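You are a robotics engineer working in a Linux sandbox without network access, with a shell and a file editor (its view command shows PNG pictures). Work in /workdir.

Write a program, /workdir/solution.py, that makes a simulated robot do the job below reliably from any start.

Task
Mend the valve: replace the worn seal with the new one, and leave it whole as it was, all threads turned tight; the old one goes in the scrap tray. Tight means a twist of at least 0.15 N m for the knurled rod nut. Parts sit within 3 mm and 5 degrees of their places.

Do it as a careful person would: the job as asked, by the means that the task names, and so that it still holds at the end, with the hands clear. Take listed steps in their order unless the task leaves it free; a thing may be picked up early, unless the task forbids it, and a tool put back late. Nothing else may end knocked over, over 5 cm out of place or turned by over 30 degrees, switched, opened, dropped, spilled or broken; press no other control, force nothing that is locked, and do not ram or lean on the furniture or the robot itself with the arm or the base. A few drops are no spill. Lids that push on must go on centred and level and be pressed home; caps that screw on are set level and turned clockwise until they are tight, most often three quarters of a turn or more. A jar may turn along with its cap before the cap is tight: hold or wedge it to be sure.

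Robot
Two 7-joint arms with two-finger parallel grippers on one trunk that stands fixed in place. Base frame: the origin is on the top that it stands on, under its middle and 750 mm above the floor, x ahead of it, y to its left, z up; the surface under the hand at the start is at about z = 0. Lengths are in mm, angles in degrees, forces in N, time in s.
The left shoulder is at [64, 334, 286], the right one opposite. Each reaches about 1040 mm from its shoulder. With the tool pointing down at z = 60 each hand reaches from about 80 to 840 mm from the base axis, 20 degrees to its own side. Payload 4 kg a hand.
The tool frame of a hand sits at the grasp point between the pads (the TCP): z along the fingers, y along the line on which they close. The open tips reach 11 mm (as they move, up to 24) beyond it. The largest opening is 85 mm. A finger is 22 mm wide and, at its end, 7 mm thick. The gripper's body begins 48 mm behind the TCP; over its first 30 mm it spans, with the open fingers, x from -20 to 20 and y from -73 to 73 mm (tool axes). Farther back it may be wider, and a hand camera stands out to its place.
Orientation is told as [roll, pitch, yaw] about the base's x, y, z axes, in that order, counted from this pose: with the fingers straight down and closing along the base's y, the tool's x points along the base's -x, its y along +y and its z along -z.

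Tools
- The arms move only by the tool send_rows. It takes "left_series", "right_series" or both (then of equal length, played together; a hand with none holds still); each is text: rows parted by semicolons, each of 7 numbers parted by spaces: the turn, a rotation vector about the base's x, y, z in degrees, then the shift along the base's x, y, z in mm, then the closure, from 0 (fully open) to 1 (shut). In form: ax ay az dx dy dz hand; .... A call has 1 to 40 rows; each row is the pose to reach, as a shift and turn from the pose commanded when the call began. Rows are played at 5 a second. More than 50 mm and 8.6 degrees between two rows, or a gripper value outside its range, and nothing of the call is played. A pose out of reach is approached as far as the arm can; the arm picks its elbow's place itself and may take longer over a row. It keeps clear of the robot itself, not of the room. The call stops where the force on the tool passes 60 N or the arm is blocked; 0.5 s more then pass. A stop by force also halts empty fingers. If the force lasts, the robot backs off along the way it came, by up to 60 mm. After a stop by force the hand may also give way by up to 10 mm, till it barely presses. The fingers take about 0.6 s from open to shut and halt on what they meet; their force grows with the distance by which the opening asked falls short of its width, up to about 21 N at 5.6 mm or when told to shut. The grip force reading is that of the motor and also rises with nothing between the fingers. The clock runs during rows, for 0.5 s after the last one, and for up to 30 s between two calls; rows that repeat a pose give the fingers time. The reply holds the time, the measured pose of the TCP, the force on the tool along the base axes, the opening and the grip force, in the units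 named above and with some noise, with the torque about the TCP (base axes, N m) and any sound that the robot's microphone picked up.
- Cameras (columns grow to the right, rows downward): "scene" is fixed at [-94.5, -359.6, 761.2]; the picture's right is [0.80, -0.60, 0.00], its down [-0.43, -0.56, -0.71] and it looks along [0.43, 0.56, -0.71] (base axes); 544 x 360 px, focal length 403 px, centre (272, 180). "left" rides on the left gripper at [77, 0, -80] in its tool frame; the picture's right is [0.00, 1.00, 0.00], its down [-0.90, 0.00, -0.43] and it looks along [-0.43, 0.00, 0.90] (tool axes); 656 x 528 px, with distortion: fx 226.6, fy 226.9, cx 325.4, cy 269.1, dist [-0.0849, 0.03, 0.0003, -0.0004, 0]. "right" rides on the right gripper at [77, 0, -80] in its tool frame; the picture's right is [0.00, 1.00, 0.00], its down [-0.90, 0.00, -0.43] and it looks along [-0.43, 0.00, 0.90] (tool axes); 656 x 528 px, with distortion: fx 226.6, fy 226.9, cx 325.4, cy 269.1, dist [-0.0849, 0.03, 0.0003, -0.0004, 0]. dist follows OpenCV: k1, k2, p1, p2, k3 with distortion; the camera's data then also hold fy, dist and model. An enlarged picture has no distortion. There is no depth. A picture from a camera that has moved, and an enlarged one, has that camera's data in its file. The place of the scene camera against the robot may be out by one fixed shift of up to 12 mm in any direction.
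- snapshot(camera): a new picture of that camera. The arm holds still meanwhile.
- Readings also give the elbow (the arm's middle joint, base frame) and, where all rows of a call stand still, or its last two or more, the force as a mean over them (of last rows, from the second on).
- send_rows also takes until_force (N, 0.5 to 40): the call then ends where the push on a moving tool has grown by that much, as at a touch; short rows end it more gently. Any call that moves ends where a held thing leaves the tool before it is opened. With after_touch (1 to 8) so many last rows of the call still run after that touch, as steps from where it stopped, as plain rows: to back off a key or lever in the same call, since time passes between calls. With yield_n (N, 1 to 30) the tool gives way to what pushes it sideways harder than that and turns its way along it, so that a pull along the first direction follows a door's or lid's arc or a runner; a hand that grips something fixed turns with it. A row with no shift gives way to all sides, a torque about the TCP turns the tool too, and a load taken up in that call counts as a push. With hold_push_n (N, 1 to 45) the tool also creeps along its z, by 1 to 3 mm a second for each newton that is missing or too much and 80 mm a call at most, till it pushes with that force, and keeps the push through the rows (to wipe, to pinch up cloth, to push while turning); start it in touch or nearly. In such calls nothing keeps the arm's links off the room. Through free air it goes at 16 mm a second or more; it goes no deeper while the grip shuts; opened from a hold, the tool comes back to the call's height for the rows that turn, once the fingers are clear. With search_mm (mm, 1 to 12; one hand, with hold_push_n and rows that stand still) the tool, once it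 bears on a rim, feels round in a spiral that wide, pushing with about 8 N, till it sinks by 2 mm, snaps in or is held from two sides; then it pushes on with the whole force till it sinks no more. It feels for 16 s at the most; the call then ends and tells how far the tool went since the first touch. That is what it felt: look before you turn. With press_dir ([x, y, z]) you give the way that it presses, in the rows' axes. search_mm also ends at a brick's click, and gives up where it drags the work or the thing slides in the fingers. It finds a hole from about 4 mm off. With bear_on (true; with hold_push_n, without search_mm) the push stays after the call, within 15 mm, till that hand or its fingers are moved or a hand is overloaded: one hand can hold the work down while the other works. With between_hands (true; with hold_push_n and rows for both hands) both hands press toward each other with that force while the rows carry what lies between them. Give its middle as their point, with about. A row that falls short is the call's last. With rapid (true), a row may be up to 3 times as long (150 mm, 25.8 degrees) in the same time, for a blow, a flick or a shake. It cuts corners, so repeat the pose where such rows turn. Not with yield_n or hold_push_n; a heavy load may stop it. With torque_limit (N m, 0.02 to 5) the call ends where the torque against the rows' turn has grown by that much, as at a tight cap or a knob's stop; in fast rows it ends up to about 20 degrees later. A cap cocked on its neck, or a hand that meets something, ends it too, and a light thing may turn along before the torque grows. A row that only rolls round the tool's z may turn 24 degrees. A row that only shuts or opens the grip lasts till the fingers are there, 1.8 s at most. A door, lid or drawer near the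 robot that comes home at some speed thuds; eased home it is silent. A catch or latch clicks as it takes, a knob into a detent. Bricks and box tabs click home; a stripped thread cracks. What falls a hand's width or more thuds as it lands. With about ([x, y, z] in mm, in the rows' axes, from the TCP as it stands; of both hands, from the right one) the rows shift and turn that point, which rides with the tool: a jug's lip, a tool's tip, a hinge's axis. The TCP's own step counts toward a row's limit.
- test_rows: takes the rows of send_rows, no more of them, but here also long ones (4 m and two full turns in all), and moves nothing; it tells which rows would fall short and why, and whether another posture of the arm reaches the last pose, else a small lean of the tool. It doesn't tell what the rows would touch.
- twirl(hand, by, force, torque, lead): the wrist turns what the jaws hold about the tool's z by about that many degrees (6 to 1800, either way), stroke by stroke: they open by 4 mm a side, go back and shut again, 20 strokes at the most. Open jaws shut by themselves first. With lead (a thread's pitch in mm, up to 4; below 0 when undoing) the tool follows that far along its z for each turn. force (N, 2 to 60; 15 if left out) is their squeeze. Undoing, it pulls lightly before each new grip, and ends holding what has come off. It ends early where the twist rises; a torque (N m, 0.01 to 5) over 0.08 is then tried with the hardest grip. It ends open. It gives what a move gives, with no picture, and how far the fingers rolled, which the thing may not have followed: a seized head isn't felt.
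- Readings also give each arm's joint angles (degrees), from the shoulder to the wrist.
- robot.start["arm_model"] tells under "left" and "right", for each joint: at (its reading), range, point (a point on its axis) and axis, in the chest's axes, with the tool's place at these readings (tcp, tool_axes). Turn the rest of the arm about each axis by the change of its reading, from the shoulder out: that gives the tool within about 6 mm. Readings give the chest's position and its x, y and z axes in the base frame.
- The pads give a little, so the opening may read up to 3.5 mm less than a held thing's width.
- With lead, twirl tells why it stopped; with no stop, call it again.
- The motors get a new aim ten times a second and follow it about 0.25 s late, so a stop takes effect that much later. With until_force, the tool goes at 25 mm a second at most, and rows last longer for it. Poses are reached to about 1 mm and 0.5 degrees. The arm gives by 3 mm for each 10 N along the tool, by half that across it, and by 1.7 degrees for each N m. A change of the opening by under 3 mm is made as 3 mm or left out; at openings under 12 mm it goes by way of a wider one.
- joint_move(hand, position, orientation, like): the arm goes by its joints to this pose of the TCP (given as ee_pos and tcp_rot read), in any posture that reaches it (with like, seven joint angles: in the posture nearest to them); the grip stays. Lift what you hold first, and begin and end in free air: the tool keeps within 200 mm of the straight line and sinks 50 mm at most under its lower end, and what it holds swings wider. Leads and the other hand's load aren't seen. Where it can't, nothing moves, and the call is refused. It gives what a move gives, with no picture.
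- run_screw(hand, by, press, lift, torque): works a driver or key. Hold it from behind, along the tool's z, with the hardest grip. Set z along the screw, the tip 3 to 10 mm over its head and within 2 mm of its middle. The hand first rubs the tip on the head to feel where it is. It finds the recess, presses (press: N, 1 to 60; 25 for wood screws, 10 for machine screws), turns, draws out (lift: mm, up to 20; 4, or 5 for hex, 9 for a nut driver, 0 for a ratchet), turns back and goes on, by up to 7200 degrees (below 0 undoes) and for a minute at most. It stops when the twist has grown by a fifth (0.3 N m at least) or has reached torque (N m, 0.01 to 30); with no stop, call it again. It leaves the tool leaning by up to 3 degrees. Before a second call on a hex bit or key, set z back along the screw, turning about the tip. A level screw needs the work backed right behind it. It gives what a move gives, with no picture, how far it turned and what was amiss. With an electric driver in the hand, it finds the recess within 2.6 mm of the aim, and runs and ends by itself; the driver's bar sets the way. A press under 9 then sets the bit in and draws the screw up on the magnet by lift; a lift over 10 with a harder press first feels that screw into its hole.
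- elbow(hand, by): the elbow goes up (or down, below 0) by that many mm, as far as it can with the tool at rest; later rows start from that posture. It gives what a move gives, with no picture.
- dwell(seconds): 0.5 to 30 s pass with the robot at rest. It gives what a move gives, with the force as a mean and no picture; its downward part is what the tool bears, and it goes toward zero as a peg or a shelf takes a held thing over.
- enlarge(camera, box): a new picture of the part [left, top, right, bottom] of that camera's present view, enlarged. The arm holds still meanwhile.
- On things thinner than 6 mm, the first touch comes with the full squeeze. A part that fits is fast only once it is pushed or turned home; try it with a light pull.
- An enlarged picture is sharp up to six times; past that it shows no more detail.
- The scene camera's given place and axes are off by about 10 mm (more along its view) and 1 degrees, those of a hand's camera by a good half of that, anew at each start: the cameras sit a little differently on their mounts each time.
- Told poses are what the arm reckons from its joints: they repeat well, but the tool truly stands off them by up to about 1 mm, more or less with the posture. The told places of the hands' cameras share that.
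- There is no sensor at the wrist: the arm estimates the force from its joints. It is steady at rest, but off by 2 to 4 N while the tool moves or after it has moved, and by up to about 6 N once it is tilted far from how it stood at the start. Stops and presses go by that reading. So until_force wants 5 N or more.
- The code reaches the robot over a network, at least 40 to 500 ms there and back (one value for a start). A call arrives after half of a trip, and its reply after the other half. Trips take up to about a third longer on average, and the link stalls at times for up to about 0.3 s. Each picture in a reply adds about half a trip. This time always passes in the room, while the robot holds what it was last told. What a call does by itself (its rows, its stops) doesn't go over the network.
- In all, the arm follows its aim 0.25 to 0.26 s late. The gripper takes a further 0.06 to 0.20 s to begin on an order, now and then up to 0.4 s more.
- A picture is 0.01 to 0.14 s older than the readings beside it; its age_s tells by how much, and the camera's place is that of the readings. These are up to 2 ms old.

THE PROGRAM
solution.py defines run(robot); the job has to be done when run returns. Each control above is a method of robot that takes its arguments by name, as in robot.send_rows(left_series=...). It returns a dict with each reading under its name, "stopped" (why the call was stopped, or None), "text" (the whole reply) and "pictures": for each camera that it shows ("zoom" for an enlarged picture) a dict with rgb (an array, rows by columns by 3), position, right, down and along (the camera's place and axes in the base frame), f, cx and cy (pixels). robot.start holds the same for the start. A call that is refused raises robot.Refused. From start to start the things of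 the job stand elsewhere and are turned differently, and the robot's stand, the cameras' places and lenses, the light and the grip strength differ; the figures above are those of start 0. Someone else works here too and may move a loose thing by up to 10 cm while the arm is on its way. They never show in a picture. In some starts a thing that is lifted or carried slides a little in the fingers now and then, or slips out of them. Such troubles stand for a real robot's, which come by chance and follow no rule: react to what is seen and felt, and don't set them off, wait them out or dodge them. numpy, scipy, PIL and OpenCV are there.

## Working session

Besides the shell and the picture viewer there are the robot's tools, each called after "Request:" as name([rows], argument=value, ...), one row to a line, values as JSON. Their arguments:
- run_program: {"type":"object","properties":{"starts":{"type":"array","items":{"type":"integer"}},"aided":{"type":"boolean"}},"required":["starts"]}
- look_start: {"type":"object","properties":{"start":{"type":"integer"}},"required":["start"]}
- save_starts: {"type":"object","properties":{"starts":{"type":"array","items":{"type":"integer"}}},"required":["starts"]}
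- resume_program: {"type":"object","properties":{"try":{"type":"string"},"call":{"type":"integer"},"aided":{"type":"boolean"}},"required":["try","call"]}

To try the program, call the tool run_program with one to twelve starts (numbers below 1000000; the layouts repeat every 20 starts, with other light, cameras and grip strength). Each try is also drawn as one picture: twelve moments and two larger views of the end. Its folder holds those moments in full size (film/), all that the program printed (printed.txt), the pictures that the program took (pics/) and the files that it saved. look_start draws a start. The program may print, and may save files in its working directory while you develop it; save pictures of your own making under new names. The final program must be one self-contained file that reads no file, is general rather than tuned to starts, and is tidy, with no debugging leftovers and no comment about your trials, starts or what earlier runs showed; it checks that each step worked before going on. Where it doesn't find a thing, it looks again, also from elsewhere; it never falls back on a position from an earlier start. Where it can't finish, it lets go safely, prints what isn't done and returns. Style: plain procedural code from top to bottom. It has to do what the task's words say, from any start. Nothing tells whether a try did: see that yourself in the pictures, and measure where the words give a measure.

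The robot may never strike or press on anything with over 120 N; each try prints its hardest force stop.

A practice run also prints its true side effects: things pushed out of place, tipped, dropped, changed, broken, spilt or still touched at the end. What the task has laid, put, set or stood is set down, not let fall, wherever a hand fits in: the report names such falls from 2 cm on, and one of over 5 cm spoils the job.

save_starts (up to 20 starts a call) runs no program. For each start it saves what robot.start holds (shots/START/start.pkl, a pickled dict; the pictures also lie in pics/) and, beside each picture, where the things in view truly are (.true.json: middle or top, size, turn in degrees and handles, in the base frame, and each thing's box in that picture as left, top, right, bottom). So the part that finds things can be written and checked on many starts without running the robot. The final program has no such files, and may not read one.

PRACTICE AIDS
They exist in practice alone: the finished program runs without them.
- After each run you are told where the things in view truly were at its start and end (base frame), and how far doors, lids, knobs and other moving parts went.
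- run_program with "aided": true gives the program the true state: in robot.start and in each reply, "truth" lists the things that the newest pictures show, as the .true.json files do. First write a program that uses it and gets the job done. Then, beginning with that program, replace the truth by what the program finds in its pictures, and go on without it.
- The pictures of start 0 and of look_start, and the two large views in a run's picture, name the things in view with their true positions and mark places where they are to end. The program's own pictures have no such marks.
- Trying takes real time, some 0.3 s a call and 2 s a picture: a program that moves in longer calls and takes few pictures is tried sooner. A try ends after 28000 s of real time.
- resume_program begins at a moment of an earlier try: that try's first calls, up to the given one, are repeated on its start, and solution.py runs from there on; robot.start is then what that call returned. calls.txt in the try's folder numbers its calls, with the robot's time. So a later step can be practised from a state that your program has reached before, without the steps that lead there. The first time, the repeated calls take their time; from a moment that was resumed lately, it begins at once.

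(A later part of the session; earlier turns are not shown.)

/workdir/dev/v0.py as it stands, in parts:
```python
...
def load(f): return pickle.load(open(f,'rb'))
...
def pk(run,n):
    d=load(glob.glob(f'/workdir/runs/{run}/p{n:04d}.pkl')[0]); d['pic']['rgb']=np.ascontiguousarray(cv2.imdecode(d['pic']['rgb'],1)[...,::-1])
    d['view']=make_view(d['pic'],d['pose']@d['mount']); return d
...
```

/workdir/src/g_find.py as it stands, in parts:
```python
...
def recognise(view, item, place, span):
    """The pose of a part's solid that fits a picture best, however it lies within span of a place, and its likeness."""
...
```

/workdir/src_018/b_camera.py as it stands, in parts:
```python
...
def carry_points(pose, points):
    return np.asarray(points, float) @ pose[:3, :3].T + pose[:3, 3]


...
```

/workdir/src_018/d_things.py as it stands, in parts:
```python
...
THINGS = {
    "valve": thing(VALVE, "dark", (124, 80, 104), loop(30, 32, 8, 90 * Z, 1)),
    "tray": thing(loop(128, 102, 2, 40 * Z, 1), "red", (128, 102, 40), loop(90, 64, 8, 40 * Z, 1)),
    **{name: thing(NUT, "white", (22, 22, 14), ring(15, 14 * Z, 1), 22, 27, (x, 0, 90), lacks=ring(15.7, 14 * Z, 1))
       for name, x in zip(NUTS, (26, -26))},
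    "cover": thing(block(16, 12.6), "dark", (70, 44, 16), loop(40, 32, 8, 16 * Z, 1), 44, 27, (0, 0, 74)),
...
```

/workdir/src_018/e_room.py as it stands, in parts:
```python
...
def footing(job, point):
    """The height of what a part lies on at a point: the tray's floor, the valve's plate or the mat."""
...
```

```bash
cd /workdir && cat src/h_handle.py
```

```text
# ---------------------------------------------------------------- handling parts

LEAN = frame([0, 0, 0], turn(Y, 68))    # of a hand that turns a fallen part over


def seat_of(job, name):
    return job.where["valve"] @ frame(job.things[name].seat)


def lose(job, name, place, why):
    """Notes that a thing has to be looked for, and breaks off the step."""
    job.where.pop(name, None)
    job.inside.discard(name)
    job.lost[name] = place
    raise Mishap(f"the {name} {why}")


def hand_at(job, hand, name, pose, opening, turns):
    """The hand's pose at a thing, turned against it by one of turns: where it has room and its wrist is at ease.
    After a mishap it comes from another side if it can."""
    ground, points = slopes(heights(job, without=name)), hand_points(opening)
    poses = [upright(pose[:3, 3] + job.things[name].grasp * Z, heading(pose) + angle) for angle in turns]
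    poses = [pose for pose in poses if abs(twist_of(job, hand, pose)) <= TWIST + 10]
    if job.things[name].lies == "on its side":
        return poses[0]
    liked = (0, 50, -50)[job.tries % 3] if len(poses) > 2 else 0
    return max(poses, key=lambda pose: min(clearance(ground, pose, points), 25) - abs(twist_of(job, hand, pose) - liked) / 30)


def holds(job, hand, name):
    return abs(job.now[hand + "_gripper_width"] - job.things[name].pinch) < 3.5


def in_fingers(job, hand, name, grip):
    """How a part sits in the fingers, measured from how it should."""
    pose = measured(job, hand)
    spans = [0, 2, 8, 0, 0, 0] if job.things[name].round else [6, 2, 8, 0, 6, 2]
    seen = look(job, hand, name, pose @ grip, spans, pose[:3, :3], hidden=True)
    if seen is None:
        raise Mishap(f"the {name} does not sit right in the fingers")
    return np.linalg.inv(pose) @ seen


def take_hold(job, hand, name, pose):
    job.held, job.holder, job.grip = name, hand, np.linalg.inv(measured(job, hand)) @ pose
    job.where.pop(name, None)
    job.inside.discard(name)
    job.grip = in_fingers(job, hand, name, job.grip)


def leaning_grasps(job, hand, name, ground):
    """Openings and poses of the hand, turned and leaning, that take a part somehow: the roomiest first."""
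    item, pose, grasps = job.things[name], job.where[name], []
    for angle, lean in itertools.product(range(0, 360, 15 if item.size.max() < 40 else 90), (0, -15, -30, 30)):
        opening = 2 * np.abs(item.shape[:, 0] @ turn(Z, angle) @ Y).max() + 10
        axes = turn(Z, heading(pose) + angle) @ turn(Y, lean)
        grasp = frame(pose[:3, 3] + (min(item.grasp, 32) - 14) * Z + axes @ [lean / 6, 0, 15], axes)
        if abs(twist_of(job, hand, grasp)) < 160 and reaches(job, hand, carry_points(grasp, WRIST * Z), -20):
            points = hand_points(opening, wrist=True)
            room = np.mean([min(clearance(ground, grasp, points[points[:, 2] >= z]), 15) for z in (-24, 0, 25)])
            grasps.append((room - abs(lean) / 6 - abs(twist_of(job, hand, grasp)) / 60, min(opening, 85), grasp))
    return [grasp[1:] for grasp in sorted(grasps, key=lambda grasp: -grasp[0])]


def pull_clear(job, hand, name):
    """Takes a part that lies hard by something out into the open, and sets it down as it lay. Tells where."""
    origin, tops = job.where[name][:3, 3], heights(job, without=name, hollow=False)
    ground = slopes(heights(job, without=name), 2)
    for opening, grasp in leaning_grasps(job, hand, name, ground)[job.tries // 2:]:
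        goals = (frame(grasp[:3, 3] + place - origin, grasp[:3, :3]) for place in free_places(tops, 55, origin)[:300])
        goal = next((goal for goal in goals if clearance(ground, goal, hand_points(opening, wrist=True)) > 15
                     and reaches(job, hand, goal[:3, 3], 20) and abs(twist_of(job, hand, goal)) < 165), None)
        if goal is not None:
            break
    else:
        raise Mishap(f"there is no room to get at the {name}")
    del job.where[name]
    job.lost[name] = origin
    set_jaws(job, hand, opening)
    travel(job, hand, at_height(grasp, free_level(job, hand, grasp, grasp, ground) + 30))
    feel_to(job, hand, grasp[2, 3], 8, 4)
    short = job.aim[hand][2, 3] - grasp[2, 3]
    set_jaws(job, hand, 0)
    if job.now[hand + "_gripper_width"] < 8:
        return origin
    travel(job, hand, at_height(goal, goal[2, 3] + short + 30))
    feel_to(job, hand, goal[2, 3] + short - 2, 6, 3)
    set_jaws(job, hand, min(85, opening + 6))
    return origin + goal[:3, 3] - grasp[:3, 3]


def pick(job, hand, name):
    """Measures a part on the table from above, then goes down and grips it."""
    item, pose = job.things[name], job.where[name]
    set_jaws(job, hand, min(85, item.pinch + 16))
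    grasp = hand_at(job, hand, name, pose, job.opening[hand], range(0, 360, 15 if item.round else 180))
    if clearance(slopes(heights(job, without=name), 2), grasp, hand_points(job.opening[hand])) < 0:
        lose(job, name, pull_clear(job, hand, name), "lay in a tight spot")
    travel(job, hand, at_height(grasp, LOOK))
    seen = look(job, hand, name, pose, [6, 6, 0, 0, 0, 0 if item.round else 6])
    if seen is None:
        lose(job, name, pose[:3, 3], "is not where it was")
    job.where[name] = seen
    grasp = upright(seen[:3, 3] + item.grasp * Z, heading(grasp) + heading(seen) - heading(pose))
    travel(job, hand, at_height(grasp, 70))
    if feel_to(job, hand, grasp[2, 3], 8, 5):
        lose(job, name, seen[:3, 3], "has something in the way of the fingers")
    set_jaws(job, hand, 0)
    if not holds(job, hand, name):
        lose(job, name, seen[:3, 3], "is not between the fingers")
    take_hold(job, hand, name, seen)


def let_go(job, hand):
    """Opens the fingers round the part and draws them up."""
    name, job.held = job.held, None
    set_jaws(job, hand, job.things[name].pinch + 10)
    glide(job, hand, at_height(job.aim[hand], LOOK))


def set_down(job, hand, goal):
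    """Carries the held part to a pose of the hand, and lowers it until it stands."""
    name, floor = job.held, goal[2, 3] - job.things[job.held].grasp
    travel(job, hand, at_height(goal, goal[2, 3] + 48))
    touched = feel_to(job, hand, goal[2, 3] + 14, 8, 5) or feel_to(job, hand, goal[2, 3] - 6, 6, 1.5)
    if not touched or measured(job, hand)[2, 3] > goal[2, 3] + 11:
        job.room = np.maximum(job.room, 40 * covered(goal, 0, 0, 40))
        raise Mishap(f"the {name} found no level footing")
    pose = measured(job, hand) @ job.grip
    job.where[name] = upright([*pose[:2, 3], floor], heading(pose))
    let_go(job, hand)


def free_places(tops, radius, near):
    """Places on the mat with that much room round them, the nearest first."""
    places = floor_points(CELL)[ndimage.distance_transform_edt(tops == 0) * CELL > radius]
    return places[np.argsort(np.linalg.norm(places - near, axis=1))]


def park(job, hand, hands, twists=(0, -30, 30, -60, 60, -85, 85)):
    """Sets the held part down on a free patch of the mat, near the valve and in reach of those hands."""
    item, tops, start = job.things[job.held], heights(job, hollow=False), job.aim[hand]
    ground, points = slopes(tops), hand_points(item.pinch + 16)
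    low = max(free_level(job, hand, start, start, ground) + 5, 170)
    for room, margin, ceiling, count in ((35, 25, low, 400), (35, 10, HIGH, None), (15, 5, HIGH, None)):
        places = [place for place in free_places(tops, item.size[:2].max() / 2 + room, job.where["valve"][:3, 3])
                  if all(reaches(job, each, place, 20) for each in hands)]
        for place, twist in itertools.product(places[:count], twists):
            goal = hand_pose(job, hand, place + item.grasp * Z, twist)
            if clearance(ground, goal, points) > margin and free_level(job, hand, start, goal, ground) <= ceiling:
                return set_down(job, hand, goal)
    raise Mishap(f"there is no free place for the {job.held}")


def bring(job, hand, name):
    """Picks a part up from the table; the other hand passes it over first if it lies out of reach."""
    if not reaches(job, hand, job.where[name][:3, 3]):
        helper = hand_for(job, job.where[name][:3, 3])
        pick(job, helper, name)
        park(job, helper, HANDS)
    pick(job, hand, name)


def tipping_places(job, hand, name):
    """Poses over free patches of the mat from which the hand has room to lean far back and come down."""
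    item, tops = job.things[name], heights(job, without=name, hollow=False)
    ground, points = slopes(tops, 2), hand_points(item.pinch + 16, item, wrist=True)
    for place in free_places(tops, item.size.max() / 2 + 45, job.where["valve"][:3, 3])[::3]:
        for twist in (-60, 60, -30, 30, -90, 90, 0) * int(reaches(job, hand, place, 40)):
            above = hand_pose(job, hand, place + 200 * Z, twist)
            goal = at_height(above @ LEAN, 20)
            wrist = carry_points(goal, WRIST * Z)
            forearm = np.linspace(wrist - 60 * Z, [*job.shoulder[hand], 750], 12)[:6]
            if reaches(job, hand, wrist, 10) and min(clearance(ground, goal, points), clearance(ground, np.eye(4), forearm)) > 15:
                yield above


def tip_over(job, hand):
    """Leans the hand far back, camera up, and sets the held part down so that it settles a quarter turn further on."""
    name, item = job.held, job.things[job.held]
    lowest = np.vstack([carry_points(job.grip, item.shape[:, 0]), [[11, 0, -24], [40, 0, 80]]])
    level = 3 - carry_points(LEAN, lowest)[:, 2].min()
    for above in itertools.islice(tipping_places(job, hand, name), 0, 60, 5):
        travel(job, hand, above)
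        way = route(job, hand, above, above @ LEAN) + route(job, hand, above @ LEAN, at_height(above @ LEAN, level))
        if "every row is in reach" in ask(job, "test_rows", **series(job, hand, way))["text"]:
            break
    else:
        raise Mishap(f"there is no room to turn the {name} over")
    glide(job, hand, above @ LEAN)
    glide(job, hand, at_height(above @ LEAN, level + 30))
    feel_to(job, hand, level, 8, 3)
    job.held, job.lost[name] = None, carry_points(measured(job, hand) @ job.grip, item.size[2] / 2 * Z)
    set_jaws(job, hand, min(85, item.pinch + 16))
    glide(job, hand, above @ LEAN)
    glide(job, hand, above)


def stand_up(job, name):
    """Puts a part that has fallen over back on its underside."""
    for _ in range(6):
        if job.things[name].lies == "upright":
            return
        hand = max(HANDS, key=lambda hand: (next(tipping_places(job, hand, name), None) is not None,
                                            hand == hand_for(job, job.where[name][:3, 3])))
        bring(job, hand, name)
        if job.things[name].lies == "on its side" and abs(heading(job.grip)) > 90:
            park(job, hand, [hand], (-110, 110, -80, 80))
            continue
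        tip_over(job, hand)
        yaw = heading(job.aim[hand])
        find(job, name, job.lost[name])
        del job.lost[name]
        # On its side a block looks the same from both ends, but its top can only point the way that the camera did.
        if not THINGS[name].round and job.things[name].lies == "on its side" and abs(wrap(heading(job.where[name]) - yaw)) > 90:
            job.where[name] = job.where[name] @ upright(6 * X, 180)
    raise Mishap(f"the {name} does not stay upright")


def fetch(job, hand, name):
    stand_up(job, name)
    bring(job, hand, name)


# ---------------------------------------------------------------- working on the valve

def over_seat(job, name):
    """The main hand's pose at a part in the valve: its fingers stay clear of the rods."""
    return hand_at(job, job.main, name, seat_of(job, name), 0, (0, 180))


def height_in_valve(job, name, about, span):
    """How far above its seat a part sits."""
    seat = seat_of(job, name)
    seen = look(job, job.main, name, at_height(seat, seat[2, 3] + about), [0, 0, span, 0, 0, 0], grain=0.8, hidden=True)
    if seen is None and job.held:
        raise Mishap(f"the {name} is not in line with its place")
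    if seen is None:
        lose(job, name, seat[:3, 3], "does not show in its place")
    return seen[2, 3] - seat[2, 3]


def reach_in(job, name, pose):
    """Comes down round a part in the valve with open fingers. Gives the part's height over its seat."""
    hand, item = job.main, job.things[name]
    travel(job, hand, at_height(pose, LOOK))
    height = height_in_valve(job, name, 3, 6)
    if feel_to(job, hand, item.seat[2] + max(height, 0) + item.grasp, 8, 5):
        lose(job, name, pose[:3, 3], "has something in the way of the fingers")
    return height


def grip_in_valve(job, name, opening=0.0):
    set_jaws(job, job.main, opening)
    if not holds(job, job.main, name):
        lose(job, name, seat_of(job, name)[:3, 3], "is not between the fingers")


def in_seat(job, name):
    """Tells by sight and by feel whether a lost part has fallen back into its place in the valve."""
    set_jaws(job, job.main, job.things[name].pinch + 16)
    try:
        reach_in(job, name, over_seat(job, name))
        grip_in_valve(job, name)
        job.inside.add(name)
    except Mishap:
        job.inside.discard(name)
    set_jaws(job, job.main, job.things[name].pinch + 16)
    rise(job, job.main)
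    return name in job.inside


def draw_off(job, name):
    """Grips a part in the valve and draws it up off the rods."""
    hand, item, seat = job.main, job.things[name], seat_of(job, name)
    set_jaws(job, hand, item.pinch + 16)
    height = reach_in(job, name, over_seat(job, name))
    grip_in_valve(job, name)
    take_hold(job, hand, name, at_height(seat, seat[2, 3] + height))
    if feel_to(job, hand, ROD_TOP + 19 + item.grasp, 40, 4):
        raise Mishap(f"the {name} sticks")


def lower_into(job, name, goal, rest):
    """Threads the held part onto the rods, the needle or the bore, down to rest above its seat."""
    hand, item = job.main, job.things[name]
    goal = frame(goal[:3, 3] - goal[:3, :3] @ (job.grip[:3, 3] * [1, 1, 0]), goal[:3, :3])
    travel(job, hand, at_height(goal, ROD_TOP + 19 + item.grasp))
    grip = in_fingers(job, hand, name, job.grip)
    if np.linalg.norm((grip - job.grip)[:3, 3]) > 0.9 or np.linalg.norm((grip - job.grip)[:3, 2]) > np.radians(1.5):
        raise Mishap(f"the {name} has slid in the fingers")
    level = item.seat[2] + rest + item.grasp
    glide(job, hand, at_height(goal, item.grasp + 8 + (ROD_TOP if name != "new seal" else NEEDLE_TOP)))
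    for searching in (False, True):
        if searching:
            play(job, hand, [job.aim[hand]] * 5, hold_push_n=10, search_mm=4)
        else:
            feel_to(job, hand, level - 4, 12, 1.5)
        higher = measured(job, hand)[2, 3] - level
        if higher < 1.3 or higher < 12 and height_in_valve(job, name, rest + higher / 2, higher / 2 + 1) < rest + 1.3:
            return
    raise Mishap(f"the {name} does not go on")


def insert(job, name):
    fetch(job, job.main, name)
    goal = over_seat(job, name)
    if not job.things[name].round:
        goal = upright(goal[:3, 3], heading(goal) - wrap(2 * heading(job.grip)) / 2)
    lower_into(job, name, goal, 0)
    job.inside.add(name)
    let_go(job, job.main)


def stroke(job, name, way, rise=0.0, **options):
    """Turns the main hand through its whole range about a nut's rod, anticlockwise (way 1) or clockwise (-1)."""
    start, centre = job.aim[job.main], seat_of(job, name)[:3, 3]
    poses = [upright(centre + rise * share * Z, 2 * TWIST * way * share) @ frame(-centre) @ start
             for share in [*np.linspace(0, 1, 21), 1]]
    play(job, job.main, poses, **options)


def unscrew(job, name):
    """Turns a nut off, stroke by stroke, until a light pull lifts it."""
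    hand, seat = job.main, seat_of(job, name)
    set_jaws(job, hand, NUT_OPENING)
    height = reach_in(job, name, hand_pose(job, hand, seat[:3, 3], -TWIST))
    for _ in range(int(THREAD / LEAD) + 6):
        grip_in_valve(job, name)
        stroke(job, name, 1, LEAD)
        height = height_in_valve(job, name, height + LEAD, 2)
        if height > THREAD - 0.8:
            start, pull = job.aim[hand], job.now[hand + "_wrist_force"][2]
            play(job, hand, [at_height(start, start[2, 3] + 3.5)] * 3)
            if job.now[hand + "_wrist_force"][2] > pull - 4.5:
                return take_hold(job, hand, name, at_height(seat, seat[2, 3] + height + 3.5))
            play(job, hand, [start])
        set_jaws(job, hand, NUT_OPENING)
        stroke(job, name, -1)
    raise Mishap(f"the {name} does not come off")


def start_nut(job, name):
    """Sets a nut on its rod and turns it in under a light push."""
    fetch(job, job.main, name)
    lower_into(job, name, hand_pose(job, job.main, seat_of(job, name)[:3, 3], TWIST), THREAD)
    stroke(job, name, -1, -LEAD, hold_push_n=6)
    job.held = None
    job.inside.add(name)
    set_jaws(job, job.main, NUT_OPENING)
    glide(job, job.main, at_height(job.aim[job.main], LOOK))


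def tighten(job, name):
    """Turns a nut down until it is on the cover and has stood still while the pads slipped round it."""
    hand, item, seat = job.main, job.things[name], seat_of(job, name)
    set_jaws(job, hand, NUT_OPENING)
    levels = [reach_in(job, name, hand_pose(job, hand, seat[:3, 3], TWIST))]
    for _ in range(int(THREAD / LEAD) + 8):
        grip_in_valve(job, name, NUT_SQUEEZE)
        if job.now[hand + "_grip_force"] < 24:
            grip_in_valve(job, name)
        stroke(job, name, -1, -np.clip(levels[-1], 0, LEAD))
        levels.append(height_in_valve(job, name, levels[-1], 2))
        set_jaws(job, hand, NUT_OPENING)
        if len(levels) > 3 and levels[-3] - levels[-1] < 0.6 * LEAD:
            if levels[-1] < 1.2:
                return glide(job, hand, at_height(job.aim[hand], LOOK))
            if levels[-4] - levels[-1] < 0.6 * LEAD:
                break
        stroke(job, name, 1, seat[2, 3] + max(levels[-1], 0) + item.grasp - job.aim[hand][2, 3])
    raise Mishap(f"the {name} does not go down its thread")
```

```bash
cd /workdir && cat src/i_run.py; cat dev/hook.py dev/x_drop.py dev/v0.py dev/mkset.py dev/t8.py dev/ed.py
```

```text
# ---------------------------------------------------------------- the job

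APART = ("first nut", "second nut", "cover", "piston", "barrel", "worn seal")
TOGETHER = ("new seal", "barrel", "piston", "cover", "first nut", "second nut")


def begin(robot):
    job = SimpleNamespace(robot=robot, now=dict(robot.start), main="left", held=None, holder=None, grip=None,
                          things=dict(THINGS), where={}, lost={}, inside=set(APART), tries=0, survey=[], aim={}, opening={}, mount={}, shoulder={}, calibrated=set())
    for hand in HANDS:
        picture = robot.start["pictures"][hand]
        axes = Rotation.from_matrix(np.array([picture["right"], picture["down"], picture["along"]]).T).as_matrix()
        job.aim[hand], job.opening[hand] = measured(job, hand), 85
        job.mount[hand] = np.linalg.inv(job.aim[hand]) @ frame(picture["position"], axes)
        job.shoulder[hand] = np.add(robot.start["arm_model"][hand]["point"][0], robot.start["chest position"])[:2]
    job.room = np.zeros(floor_points(CELL).shape[:2])
    return job


def get_ready(job, _):
    """Finds the valve, the tray and the new seal, chooses the hand that does the work and calibrates the cameras."""
    job.where.clear()
    for hand in HANDS:
        rise(job, hand)
    for hand in HANDS:
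        stand_aside(job, hand)
    survey(job)
    for name in ("valve", "tray", "new seal"):
        find(job, name)
    map_room(job)
    valve, tray, seal = (job.where[name][:3, 3] for name in ("valve", "tray", "new seal"))
    job.main = max(HANDS, key=lambda hand: (reaches(job, hand, valve, 30), reaches(job, hand, tray, 15),
                                            reaches(job, hand, seal, 15), polar(job, hand, valve)[0]))
    for hand in sorted(HANDS, key=lambda hand: hand == job.main):
        calibrate(job, hand)
    for name in ("tray", "new seal"):
        place = job.where.pop(name)[:3, 3]
        if not examine(job, name, place):
            find(job, name, place)
    map_room(job)


def take_off(job, name):
    if name in job.inside:
        (unscrew if name.endswith("nut") else draw_off)(job, name)
        park(job, job.main, [job.main])


def scrap(job, name):
    """Sets the worn seal down in the tray, with whichever hand reaches it."""
    tray = job.where["tray"]
    hand = hand_for(job, tray[:3, 3])
    if name in job.where and footing(job, job.where[name][:3, 3]) == TRAY_FLOOR:
        return
    if name in job.inside:
        draw_off(job, name)
        if hand != job.main:
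            park(job, job.main, HANDS)
    if not job.held:
        fetch(job, hand, name)
    travel(job, hand, at_height(hand_at(job, hand, name, tray, 0, (90, 270)), LOOK))
    seen = look(job, hand, "tray", tray, [15, 15, 0, 0, 0, 9], grain=2)
    if seen is None:
        lose(job, "tray", tray[:3, 3], "is not where it was")
    job.where["tray"] = seen
    set_down(job, hand, hand_at(job, hand, name, at_height(seen, TRAY_FLOOR), 0, (90, 270)))
    place = job.where.pop(name)
    if look(job, hand, "tray", seen, [15, 15, 0, 0, 0, 9], grain=2) is None:
        job.lost[name] = place[:3, 3]
        lose(job, "tray", seen[:3, 3], "is not where it was")
    if look(job, hand, name, place, [15, 15, 0, 0, 0, 0], hidden=True) is None:
        lose(job, name, place[:3, 3], "does not show in the tray")


def put_on(job, name):
    if name in job.inside:
        travel(job, job.main, at_height(over_seat(job, name), LOOK))
        if height_in_valve(job, name, 3, 6) > 1.5:
            take_off(job, name)
    if name.endswith("nut"):
        if name not in job.inside:
            start_nut(job, name)
        tighten(job, name)
    elif name not in job.inside:
        insert(job, name)
    height = height_in_valve(job, name, 0, 6)
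    if abs(height) > 1.5:
        raise Mishap(f"the {name} sits {height:.1f} mm off its seat")


def free_hands(job):
    """Sets down what is still held, and takes both hands up and aside."""
    hand = job.holder
    if job.held and not holds(job, hand, job.held):
        job.lost[job.held], job.held = measured(job, hand)[:3, 3], None
    if job.held:
        if feel_to(job, hand, max(job.aim[hand][2, 3], ROD_TOP + 19 + job.things[job.held].grasp), 25, 4):
            job.lost[job.held], job.held = measured(job, hand)[:3, 3], None
        else:
            park(job, hand, [hand])
    for hand in HANDS:
        if job.aim[hand][2, 3] < LOOK - 10:
            set_jaws(job, hand, min(85, job.now[hand + "_gripper_width"] + 8))
        rise(job, hand)
    for hand in HANDS:
        stand_aside(job, hand)


def recover(job):
    """Frees the hands after a mishap and finds again whatever is not where it should be."""
    free_hands(job)
    for name, last in list(job.lost.items()):
        near_seat = job.things[name].seat and np.linalg.norm(last[:2] - seat_of(job, name)[:2, 3]) < 15
        if not (near_seat and in_seat(job, name)):
            find(job, name, last)
        del job.lost[name]


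def attempt(job, step, name):
    """Does a step, and again after each mishap. Tells whether it is done."""
    for job.tries in range(7):
        try:
            if job.tries:
                recover(job)
            step(job, name)
            return True
        except Mishap as mishap:
            print(f"Mishap: {mishap}.")
    return False


def run(robot):
    job = begin(robot)
    steps = [(get_ready, "things")] + [(take_off, name) for name in APART[:-1]] + [(scrap, APART[-1])]
    steps += [(put_on, name) for name in TOGETHER]
    while steps and attempt(job, *steps[0]):
        steps.pop(0)
    try:
        free_hands(job)
    except Mishap as mishap:
        print(f"The hands are not clear: {mishap}.")
    if steps:
        print("Not done: " + "; ".join(f"{step.__name__.replace('_', ' ')} the {name}" for step, name in steps) + ".")
    else:
        print("The valve is mended, its nuts are tight and the worn seal is in the scrap tray.")


# ======== development logging
import pickle as _pk, traceback as _tb, time as _time
_L = dict(n=0, log=None, truth={}, job=None)
def _f(v, n=1): return ' '.join('%.*f' % (n, x) for x in np.ravel(v))
def _log(*a):
    if _L['log'] is None: _L['log'] = open('log.txt', 'w')
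    _L['log'].write(' '.join(str(x) for x in a) + '\n'); _L['log'].flush()
def _pose(P): return 'None' if P is None else '%s y%.1f t%.1f' % (_f(P[:3, 3], 2), heading(P), np.degrees(np.arccos(np.clip(P[2, 2], -1, 1))))
_ask = ask
def ask(job, control, **kw):
    _L['job'] = job
    r = _ask(job, control, **kw); _L['n'] += 1; N = job.now
    if control == 'test_rows': _log(_L['n'], 'test', r['text'][:300].replace('\n', ' ')); return r
    if control in ('snapshot', 'enlarge'):
        pic = r['pictures']['zoom' if control == 'enlarge' else kw['camera']]
        T = [(t['name'], t['centre'], t['yaw'], t['tilt']) for t in r.get('truth', []) if 'centre' in t]
        _L['T'] = T
        d = dict(pic); d['rgb'] = cv2.imencode('.jpg', pic['rgb'][..., ::-1], [1, 93])[1]
        _pk.dump({'pic': d, 'hand': kw['camera'], 'mount': job.mount[kw['camera']], 'truth': T, 'pose': measured(job, kw['camera']), 'where': dict(job.where), 'held': job.held, 'grip': job.grip}, open('p%04d.pkl' % _L['n'], 'wb'))
        _log(_L['n'], control, kw['camera'])
    else:
        h = kw.get('hand') or ('right' if 'right_series' in kw else 'left')
        extra = [l for l in r['text'].split('\n') if not l.startswith(('left_', 'right_', 'chest', 'time_s', 'left joints', 'right joints'))]
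        _log(_L['n'], control[:4], h[0], *['%s=%s' % (k[:6], v) for k, v in kw.items() if 'series' not in k and control != 'joint_move'], 't%.0f' % N['time_s'], '|', _f(N[h + '_ee_pos']), '|', _f(N[h + '_tcp_rot']), 'F', _f(N[h + '_wrist_force']), 'Tz', N[h + '_torque'][2], 'w', N[h + '_gripper_width'], N[h + '_grip_force'], 'q', _f(N[h + '_joint angles'][0:7:2], 0), *[e[:170] for e in extra])
    return r
_fit = fit_shape
def fit_shape(view, shape, pose, *a, **k):
    P, q = _fit(view, shape, pose, *a, **k); _log('     fit', _pose(pose), '->', _pose(P), 'q%.2f' % q); return P, q
_look = look
def look(job, hand, name, *a, **k):
    P = _look(job, hand, name, *a, **k)
    key = name.split()[-1] if 'seal' not in name else name
    _log('     look', name, 'OK' if P is not None else 'NONE', [t[1:] for t in _L['T'] if key in t[0]] or ''); return P
def _trace(fn, loud):
    def g(job, *a, **k):
        txt = ' '.join([fn.__name__] + [x for x in a if isinstance(x, str)])
        _log('>>', txt)
        if loud: print('%d t%.0f %s;' % (_L['n'], job.now['time_s'], txt), end=' ')
        r = fn(job, *a, **k)
        if fn.__name__ == 'calibrate': _log('   mount', _f(job.mount[a[0]][:3, 3], 2), 'valve', _pose(job.where['valve']))
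        if fn.__name__ == 'examine': _log('     seen', r, job.things[a[0]].lies, [t[1:] for t in _L['T'] if (a[0].split()[-1] if 'seal' not in a[0] else a[0]) in t[0]])
        if fn.__name__ == 'take_hold': _log('   grip', _pose(job.grip))
        return r
    g.__name__ = fn.__name__
    return g
for _n in ('find', 'calibrate', 'survey', 'pick', 'park', 'take_hold', 'lower_into', 'unscrew', 'take_off', 'scrap', 'put_on', 'tighten', 'start_nut', 'insert', 'draw_off', 'recover', 'free_hands', 'examine', 'tip_over', 'stand_up', 'in_seat', 'pull_clear'):
    if _n in globals(): globals()[_n] = _trace(globals()[_n], False)
_init = Mishap.__init__
def _minit(self, *a):
    _init(self, *a); _log('!! MISHAP', *a); print('[call %d]' % _L['n'], end=' ')
Mishap.__init__ = _minit
_run = run
def run(robot):
    try: _run(robot)
    except Exception as e:
        _log(_tb.format_exc()); print('EXC', repr(e)[:200])
    print('END calls', _L['n'], 't', _L['job'].now['time_s'], 'main', _L['job'].main)


# ======== experiment: drops at random moments of a carry
import random as _rnd
_D = dict(rows=None, n=0, p=0.9, armed=False, limit=16)
_play = play
def play(job, hand, poses, **options):
    moving = np.linalg.norm(poses[-1][:3, 3] - job.aim[hand][:3, 3]) > 2
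    if job.held and hand == job.holder and _D['rows'] is not None and moving and 'hold_push_n' not in options:
        step = 1 if 'until_force' not in options else 0.35
        if _D['rows'] < len(poses) * step:
            k = int(_D['rows'] / step); _D['rows'] = None; _D['n'] += 1; name = job.held
            poses = list(poses[:k + 4]); key = hand + '_series'
            rows = series(job, hand, poses)[key].split('; ')
            rows = rows[:k] + [' '.join(r.split()[:6] + ['%.3f' % max(0, 1 - (job.things[name].pinch + 14) / 85)]) for r in rows[k:]]
            rel = (np.linalg.inv(job.where['valve']) @ poses[min(k, len(poses) - 1)])[:3, 3]
            ask(job, 'send_rows', **{key: '; '.join(rows + rows[-1:])}, **options); job.aim[hand] = measured(job, hand)
            _log('## DROP', _D['n'], name, 'at', _f(rel, 0), 'base', _f(job.aim[hand][:3, 3], 0))
            if job.aim[hand][2, 3] > 140: set_jaws(job, hand, 0)
            else: job.opening[hand] = job.things[name].pinch + 14
            raise Mishap('forced drop')
        _D['rows'] -= len(poses) * step
    return _play(job, hand, poses, **options)
_take = take_hold
def take_hold(job, hand, name, pose):
    _take(job, hand, name, pose); _D['rows'] = None
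    if _D['armed'] and _rnd.random() < _D['p']: _D['rows'] = _rnd.choice([_rnd.uniform(2, 8), _rnd.uniform(8, 24)]); _D['armed'] = False
_recover = recover
def recover(job):
    names = list(job.lost) + ([job.held] if job.held else [])
    _recover(job)
    for n in names: _log('## FOUND', n, 'inside' if n in job.inside else (job.things[n].lies, _f((np.linalg.inv(job.where['valve']) @ job.where[n])[:2, 3], 0)) if n in job.where else '?')
def _nut(job, name):
    fetch(job, job.main, name) if name not in job.inside else take_off(job, name)
    if job.held:
        travel(job, job.main, at_height(hand_pose(job, job.main, seat_of(job, name)[:3, 3], TWIST), 146)); park(job, job.main, [job.main])
_find = find
class _Stop(Exception): pass
_survey = survey
def survey(job):
    _D['surveys'] = _D.get('surveys', 0) + 1
    if job.lost and _D['surveys'] > 1: raise Mishap('not to be found (short)')
    _survey(job)
def find(job, name, last=None):
    _D['surveys'] = 0
    try: _find(job, name, last)
    except Mishap as m:
        if 'not to be found' in str(m):
            _log('## UNFOUND', name)
            for tw in (-90, 0, 90):
                travel(job, job.main, hand_pose(job, job.main, job.where['valve'][:3, 3] + 220 * Z, tw)); close_up(job, job.main, job.where['valve'][:3, 3] + 40 * Z, 110)
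                _log('## TRUTH', _L['T'])
            raise _Stop(name)
        raise
def run(robot):
    job = begin(robot); _rnd.seed(int(robot.start['left_ee_pos'][0] * 10) + int(_time.time()))
    global print
    say = print; print = lambda *a, **k: None
    try:
        steps = [(get_ready, 'things'), (take_off, 'first nut'), (take_off, 'second nut')]
        cycle = [(_nut, 'first nut'), (take_off, 'cover'), (take_off, 'piston'), (_nut, 'second nut'), (take_off, 'barrel'), (take_off, 'worn seal'), (put_on, 'new seal'), (_nut, 'first nut'), (put_on, 'barrel'), (put_on, 'piston'), (put_on, 'cover')]
        steps += cycle + [(s, {'worn seal': 'new seal', 'new seal': 'worn seal'}.get(n, n)) for s, n in cycle]
        dead = set()
        for step, name in steps:
            if name in dead or (step is put_on and 'barrel' in dead and name in ('piston', 'cover')): continue
            _D['armed'] = True; n0 = _L['n']
            try: ok = attempt(job, step, name)
            except _Stop as e: ok = False; name = e.args[0]
            if not ok:
                say('FAILED', step.__name__, name, n0, _L['n']); _log('## FAILED', name); dead.add(name); job.lost.clear(); _D['armed'] = False; _D['rows'] = None
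                if step is get_ready or len(dead) > 2: break
                free_hands(job)
            if _D['n'] >= _D['limit'] or job.now['time_s'] > 2300: break
    except Exception as e:
        _log(_tb.format_exc()); say('EXC', repr(e)[:200])
    say('drops', _D['n'])
import glob,pickle,sys,time
for f in sorted(glob.glob('/workdir/src/*.py')): exec(compile(open(f).read(),f,'exec'))
def load(f): return pickle.load(open(f,'rb'))
def ortho(view,pose,half,res=0.1):
    g=np.arange(-half[0],half[0],res); h=np.arange(-half[1],half[1],res)
    P=np.stack([*np.meshgrid(g,h),np.zeros((len(h),len(g)))],-1)
    return sample(view['rgb'],project(view,carry_points(pose,P)))
def overlay(view,shape,pose,col=(255,0,255),img=None):
    im=view['rgb'].copy() if img is None else img
    p,n=seen_edges(view,shape,pose)
    for u in project(view,p): cv2.circle(im,(int(u[0]*16),int(u[1]*16)),14,col,-1,cv2.LINE_AA,4)
    return im
def mosaic(ims,cols,f='/tmp/m.png',sc=1):
    h=max(i.shape[0] for i in ims); w=max(i.shape[1] for i in ims)
    W=np.zeros((h*((len(ims)+cols-1)//cols),w*cols,3),np.uint8)
    for k,i in enumerate(ims): W[h*(k//cols):h*(k//cols)+i.shape[0],w*(k%cols):w*(k%cols)+i.shape[1]]=i
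    cv2.imwrite(f,cv2.resize(W,None,fx=sc,fy=sc,interpolation=cv2.INTER_AREA)[...,::-1])
def radial(view,pose,rs):
    out=[]
    for r in rs:
        sh=ring(2*r,[0,0,0],1); p,n=seen_edges(view,sh,pose)
        out.append(edge_response(edge_field(view),project(view,p)[None],n).mean())
    return np.array(out)
def mapimg(t,sc=4):
    im=cv2.applyColorMap((np.sqrt(t.clip(0,320)/320)*255).astype(np.uint8),cv2.COLORMAP_TURBO)[::-1,::-1,::-1]
    return cv2.resize(im,None,fx=sc,fy=sc,interpolation=cv2.INTER_NEAREST)
def pk(run,n):
    d=load(glob.glob(f'/workdir/runs/{run}/p{n:04d}.pkl')[0]); d['pic']['rgb']=np.ascontiguousarray(cv2.imdecode(d['pic']['rgb'],1)[...,::-1])
    d['view']=make_view(d['pic'],d['pose']@d['mount']); return d
def rebuild(run,n):
    """job as it stood at picture n"""
    ns=[int(l.split()[0]) for l in open(f'/workdir/runs/{run}/calls.txt') if 'snapshot' in l][:8]
    have=sorted(int(f[-8:-4]) for f in glob.glob(f'/workdir/runs/{run}/p*.pkl'))
    n=max(k for k in have if k<=n); d=pk(run,n)
    cal=90
    job=SimpleNamespace(things=dict(THINGS),where=dict(pk(run,max(k for k in have if k<=cal+6))['where']),mount={},survey=[],shoulder={'left':np.array([64,334.]),'right':np.array([64,-334.])},held=None,tries=0,opening={'left':0,'right':0},aim={})
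    for k in [k for k in have if k<cal+6]:
        e=load(f'/workdir/runs/{run}/p{k:04d}.pkl'); job.mount[e['hand']]=e['mount']
    for k in ns:
        e=pk(run,k); job.survey.append((e['hand'],e['pose'],e['pic']))
    map_room(job); job.where=dict(d['where']); job.aim[d['hand']]=d['pose']; job.hand=d['hand']; job.held=d['held']; job.grip=d['grip']
    return job
exec(open('/workdir/dev/v0.py').read())
NM={'knurled rod nut':'first nut','end cover':'cover','brass piston':'piston','air barrel':'barrel','worn seal':'worn seal','new seal':'new seal'}
S=[]; seen=set()
for f in sorted(glob.glob('/workdir/runs/01[4568]_start*/p*.pkl')):
    d=load(f); run=f.split('/')[-2]; n=int(f[-8:-4])
    if d['pic'].get('dist') is not None or d['held'] or n<85 or 'valve' not in d['where']: continue
    v=make_view(d['pic'],d['pose']@d['mount'])
    for name,c,yaw,tilt in d['truth']:
        if name not in NM: continue
        it=THINGS[NM[name]]; c=np.array(c,float); rel=carry_points(np.linalg.inv(d['where']['valve']),c)
        if np.hypot(abs(rel[0])-abs(it.seat[0]),rel[1])<2 and c[2]<it.seat[2]+it.size[2]/2+9: continue
        px=project(v,c); s=pixels_per_mm(v,c); r=(it.size.max()/2+3)*s
        key=(run,name,tuple(c.round()),tilt,v['pose'][2,3]>400)
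        if r<px[0]<656-r and r<px[1]<528-r and np.hypot(*(px-[328,264]))<35*s and s>1.8 and key not in seen:
            seen.add(key); S.append((run,n,NM[name],tilt,c,round(v['pose'][2,3])))
for n in (326,329): S.append(('017_start1',n,'piston',115,np.array([409,230.5,10]),0))
for n in (308,311): S.append(('017_start2',n,'barrel',90,np.array([402,-166,22.]),0))
pickle.dump(S,open('/workdir/dev/set.pkl','wb'))
import collections; print(len(S),sorted(collections.Counter((s[2],int(round(s[3]/10)*10),s[4][2]>40) for s in S).items()))
exec(open('/workdir/dev/v0.py').read())
S=load('/workdir/dev/set.pkl'); only=sys.argv[1:] 
import collections; R=collections.defaultdict(list)
for run,n,name,lies,c,h in S:
    if only and not any(o in name for o in only): continue
    v=pk(run,n)['view']; sc={}
    for it in [THINGS[name]]+FALLEN[name]:
        s,_,P=recognise(v,[it,it][:2] if it.lies!='on its side' else [it],np.r_[c[:2],0],7,0)
        if it.lies=='on its side': s-=over_mat(v,it,P)
        sc[it.lies]=max(sc.get(it.lies,0),s)
    if lies not in sc: lies='upright'
    R[name,lies].append('%.0f/%.0f%s'%(100*sc[lies],100*max(s for k,s in sc.items() if k!=lies),'h' if h>300 else ''))
for k in sorted(R): print(k,' '.join(R[k]))
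def sub(p,a,b,n=1):
    p='/workdir/'+p; s=open(p).read(); assert a in s,(p,a); open(p,'w').write(s.replace(a,b) if n==0 else s.replace(a,b,n))
def cut(p,a,b,new):
    p='/workdir/'+p; s=open(p).read(); i=s.index(a); j=s.index(b,i) if b else len(s); open(p,'w').write(s[:i]+new+s[j:])
```

```bash
cd /workdir && cat > dev/t8.py <<'E'
exec(open('/workdir/dev/v0.py').read())
S=load('/workdir/dev/set.pkl'); only=sys.argv[2:]; half=int(sys.argv[1])
import collections; R=collections.defaultdict(list); out=[]
rng=np.random.default_rng(0)
for k,(run,n,name,tilt,c,h) in enumerate(S):
    off=rng.uniform(-4,4,2)
    if half<2 and k%2!=half: continue
    if only and not any(o in name for o in only): continue
    d=pk(run,n); v=d['view']; it=THINGS[name]; t0=time.process_time()
    job=SimpleNamespace(where=d['where'])
    place=np.r_[c[:2]+off,0]; place[2]=footing(job,place)
    if c[2]>40: place[2]=c[2]-it.size[2]/2
    P,s=recognise(v,it,place,10 if h<300 else 15+it.size[0]/4)
    t=np.degrees(np.arccos(P[2,2].clip(-1,1))); 
    cc=carry_points(P,(it.size[2]/2-it.middle)*Z)
    if it.either_way: t=min(t,180-t); tilt=min(tilt,180-tilt)
    out.append((k,run,n,name,tilt,t,cc-c,s,h,time.process_time()-t0,P))
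    print(k,run,n,name,'h',h,'z%.0f'%c[2],'tilt %.0f->%.0f'%(tilt,t),'err',(cc-c).round(1),'s %.2f'%s,'%.1fs'%out[-1][9],'BAD' if abs(t-tilt)>12 or np.linalg.norm(cc-c)>6 else '',flush=True)
pickle.dump(out,open(f'/tmp/t8_{half}.pkl','wb'))
E
export OMP_NUM_THREADS=1 OPENBLAS_NUM_THREADS=1; (timeout 570 python3 dev/t8.py 0 > /tmp/t8a.txt 2>&1 &  timeout 570 python3 dev/t8.py 1 > /tmp/t8b.txt 2>&1; wait); cat /tmp/t8a.txt /tmp/t8b.txt | wc -l; cat /tmp/t8a.txt /tmp/t8b.txt | grep -c BAD; head -20 /tmp/t8a.txt
```

```text
298
155
0 014_start0 169 first nut h 236 z7 tilt 0->21 err [  9.2  -0.9 -16.1] s 0.99 1.3s BAD
2 014_start0 308 piston h 236 z15 tilt 0->0 err [ 0.8  0.1 -0.1] s 0.97 1.8s 
4 014_start2 155 first nut h 237 z7 tilt 0->22 err [ -5.8   6.9 -15.3] s 0.98 1.3s BAD
6 014_start2 302 piston h 238 z15 tilt 0->1 err [-0.4  0.4 -1.1] s 0.93 1.9s 
8 014_start2 369 worn seal h 237 z7 tilt 0->8 err [-1.1  1.2 -1.9] s 0.98 1.0s 
10 014_start4 109 new seal h 488 z14 tilt 90->85 err [ 2.7 -2.1 23.5] s 0.81 0.8s BAD
12 014_start4 143 new seal h 487 z7 tilt 0->8 err [-0.2 -0.7  7.9] s 1.00 0.8s BAD
14 014_start4 229 first nut h 238 z11 tilt 90->89 err [-0.1 -0.4  0.7] s 0.86 1.2s 
16 014_start4 368 cover h 238 z8 tilt 0->0 err [-0.2 -0.4  0.4] s 0.94 4.9s 
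18 014_start4 397 cover h 488 z22 tilt 90->85 err [13.1  1.2 29.7] s 0.92 2.6s BAD
20 016_start1 161 first nut h 219 z7 tilt 0->21 err [ -2.9  -7.7 -15. ] s 0.99 1.3s BAD
22 016_start1 237 first nut h 288 z7 tilt 180->180 err [-0.5 -1.2 -2.6] s 0.95 1.3s 
24 016_start10 216 first nut h 478 z11 tilt 90->97 err [ 0.6  2.6 19.6] s 0.73 1.2s BAD
26 016_start10 222 first nut h 228 z7 tilt 0->16 err [  4.8  -4.5 -14.1] s 0.97 1.3s BAD
28 016_start10 274 cover h 228 z8 tilt 0->7 err [-2.  -2.5 -4.3] s 0.94 4.7s 
30 016_start10 357 first nut h 478 z11 tilt 90->98 err [ -5.2   4.3 -18.8] s 0.45 1.2s BAD
32 016_start6 155 first nut h 233 z7 tilt 0->20 err [ -4.4  -7.2 -16. ] s 1.00 1.3s BAD
34 016_start6 506 first nut h 232 z11 tilt 90->90 err [ 0.4 -0.   4.9] s 0.84 1.2s 
36 016_start6 536 first nut h 233 z7 tilt 0->20 err [ -7.8  -3.2 -15.4] s 0.99 1.3s BAD
38 016_start6 562 first nut h 232 z7 tilt 180->180 err [-0.1 -0.6 -2. ] s 1.00 1.3s 
```

```bash
cd /workdir && sed -n '/^def recognise/,/^def views_round/p' src_018/g_find.py; sed -n '/^def find/,/^def calibrate/p' src_018/g_find.py; cat dev/drops.sh dev/lg.sh dev/lg2.sh; df -h /workdir | tail -1; du -sh runs
```

```text
def recognise(view, ways, place, span, depth):
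    """Which of the ways to lie fits a picture best within span of a place: its score, the way and its pose."""
    fits = []
    for item in ways:
        sector = 45 if item.lies == "on its side" else 0 if item.round else 180
        for yaw in range(0, 360, sector) if item.lies == "on its side" else (0,):
            pose, score = fit_shape(view, item.shape, upright(place, yaw), [span, span, depth, 0, 0, sector / 2],
                                    grain=max(1.0, span / 15))
            if len(ways) > 1:
                score -= over_mat(view, item, pose) + (0 if item.lacks is None else 0.6 * match(view, item.lacks, pose))
            fits.append((score * has_colour(view, item, pose), item, pose))
    return max(fits, key=lambda fit: fit[0])


def examine(job, name, place, aside=0):
    """Looks from high above whether the thing is at about that place, and notes where and how it lies. A part that
    may have fallen is looked at from nearer as well."""
    hand, ways = hand_for(job, place), [THINGS[name]] + FALLEN.get(name, []) * (name in job.lost)
    stages = [((77, 0, HIGH), 15 + ways[0].size[0] / 4, 0.6 if len(ways) > 1 else 0.7), ((0, 0, LOOK), 10, 0.7)]
    ground = slopes(heights(job))
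    for offset, span, needed in stages[:len(ways)]:
        place = np.r_[place[:2], footing(job, place)]
        goals = [viewpoint(job, hand, place, offset, twist + aside) for twist in (0, -90, 90)]
        goals = [at_height(goal, max(goal[2, 3], free_level(job, hand, goal, goal, ground))) for goal in goals]
        travel(job, hand, min(goals, key=lambda goal: goal[2, 3]))
        view = view_of(job, hand, ways[0], frame(place), [span])
        score, item, pose = recognise(view, ways, place, span, 0 if hand in job.calibrated else 8)
        if score < needed:
            return False
        place = pose[:3, 3]
    job.things[name], job.where[name] = item, at_height(pose, footing(job, place))
    return True


def views_round(job, place):
def find(job, name, last=None):
    """Finds a thing on the table: near its last place or by the survey at hand, and then by new surveys."""
    for attempt in range(3):
        if attempt:
            survey(job)
        views = survey_views(job) if attempt or last is None else views_round(job, last)
        places = [place for place in likely_places(views, name, last)
                  if np.linalg.norm(place) > 70 and any(reaches(job, hand, place, -30) for hand in HANDS)
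                  and all(np.linalg.norm(place[:2] - job.shoulder[hand]) > 60 for hand in HANDS)
                  and all(np.linalg.norm(place[:2] - pose[:2, 3]) > 15 for other, pose in job.where.items() if other != "tray")]
        if any(examine(job, name, place, (0, 25, -25)[attempt]) for place in places[:4 + 3 * attempt]):
            return
    raise Mishap(f"the {name} is not to be found")


def calibrate(job, hand):
#!/bin/bash
# compact story of the drops in a run
awk '{ if ($1 ~ /^[0-9]+$/) n=$1 }
/^## DROP/ {sub(/^## DROP/,""); printf "\n[%d] DROP%s:", n, $0}
/^## FOUND/ {gsub(/[(),\047]/,""); sub(/^## FOUND [a-z]+( nut| seal)?/,""); printf " F(%s )", $0}
/^## UNFOUND/ {printf " UNFOUND@%d", n}
/^## FAILED/ {printf " **FAILED@%d**", n}
/^>> (pull_clear|tip_over)/ {printf " %s@%d", substr($2,1,4), n}
/^!! MISHAP/ && !/forced drop|not to be found|tight spot/ {s=$0; sub(/^!! MISHAP (the )?/,"",s); sub(/(first|second) nut |stopped in row/,"",s); if (s!=last) printf " !%d:%s", n, substr(s,1,46); else printf " !"; last=s}
END {print ""}' /workdir/runs/$1/log.txt
#!/bin/bash
# lg.sh run from to : compact log between call numbers
awk -v a=$2 -v b=$3 '{ if ($1 ~ /^[0-9]+$/) n=$1; if (n>=a && n<=b && $2!="enlarge" && $2!="snapshot") print }' /workdir/runs/$1/log.txt | sed -E 's/ q [-0-9]+ [-0-9]+ [-0-9]+ ([-0-9]+)/ j7 \1/; s/ Tz [-0-9.]+//; s/stopped in row ([0-9]+) \([a-z]+ hand\)/STOP\1/; s/send //; s/ t0.0//g; s/^ +/  /' | cut -c1-${4:-150}
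#!/bin/bash
/workdir/dev/lg.sh $1 $2 $3 ${4:-140} | grep -v "^  fit\|>> \(free_hands\|recover\|examine\|stand_up\)" | sed -E 's/STOP([0-9]+): the force.*/STOP\1/'
/dev/vda        252G  2.8G   79G   4% /
1.3G	runs
```

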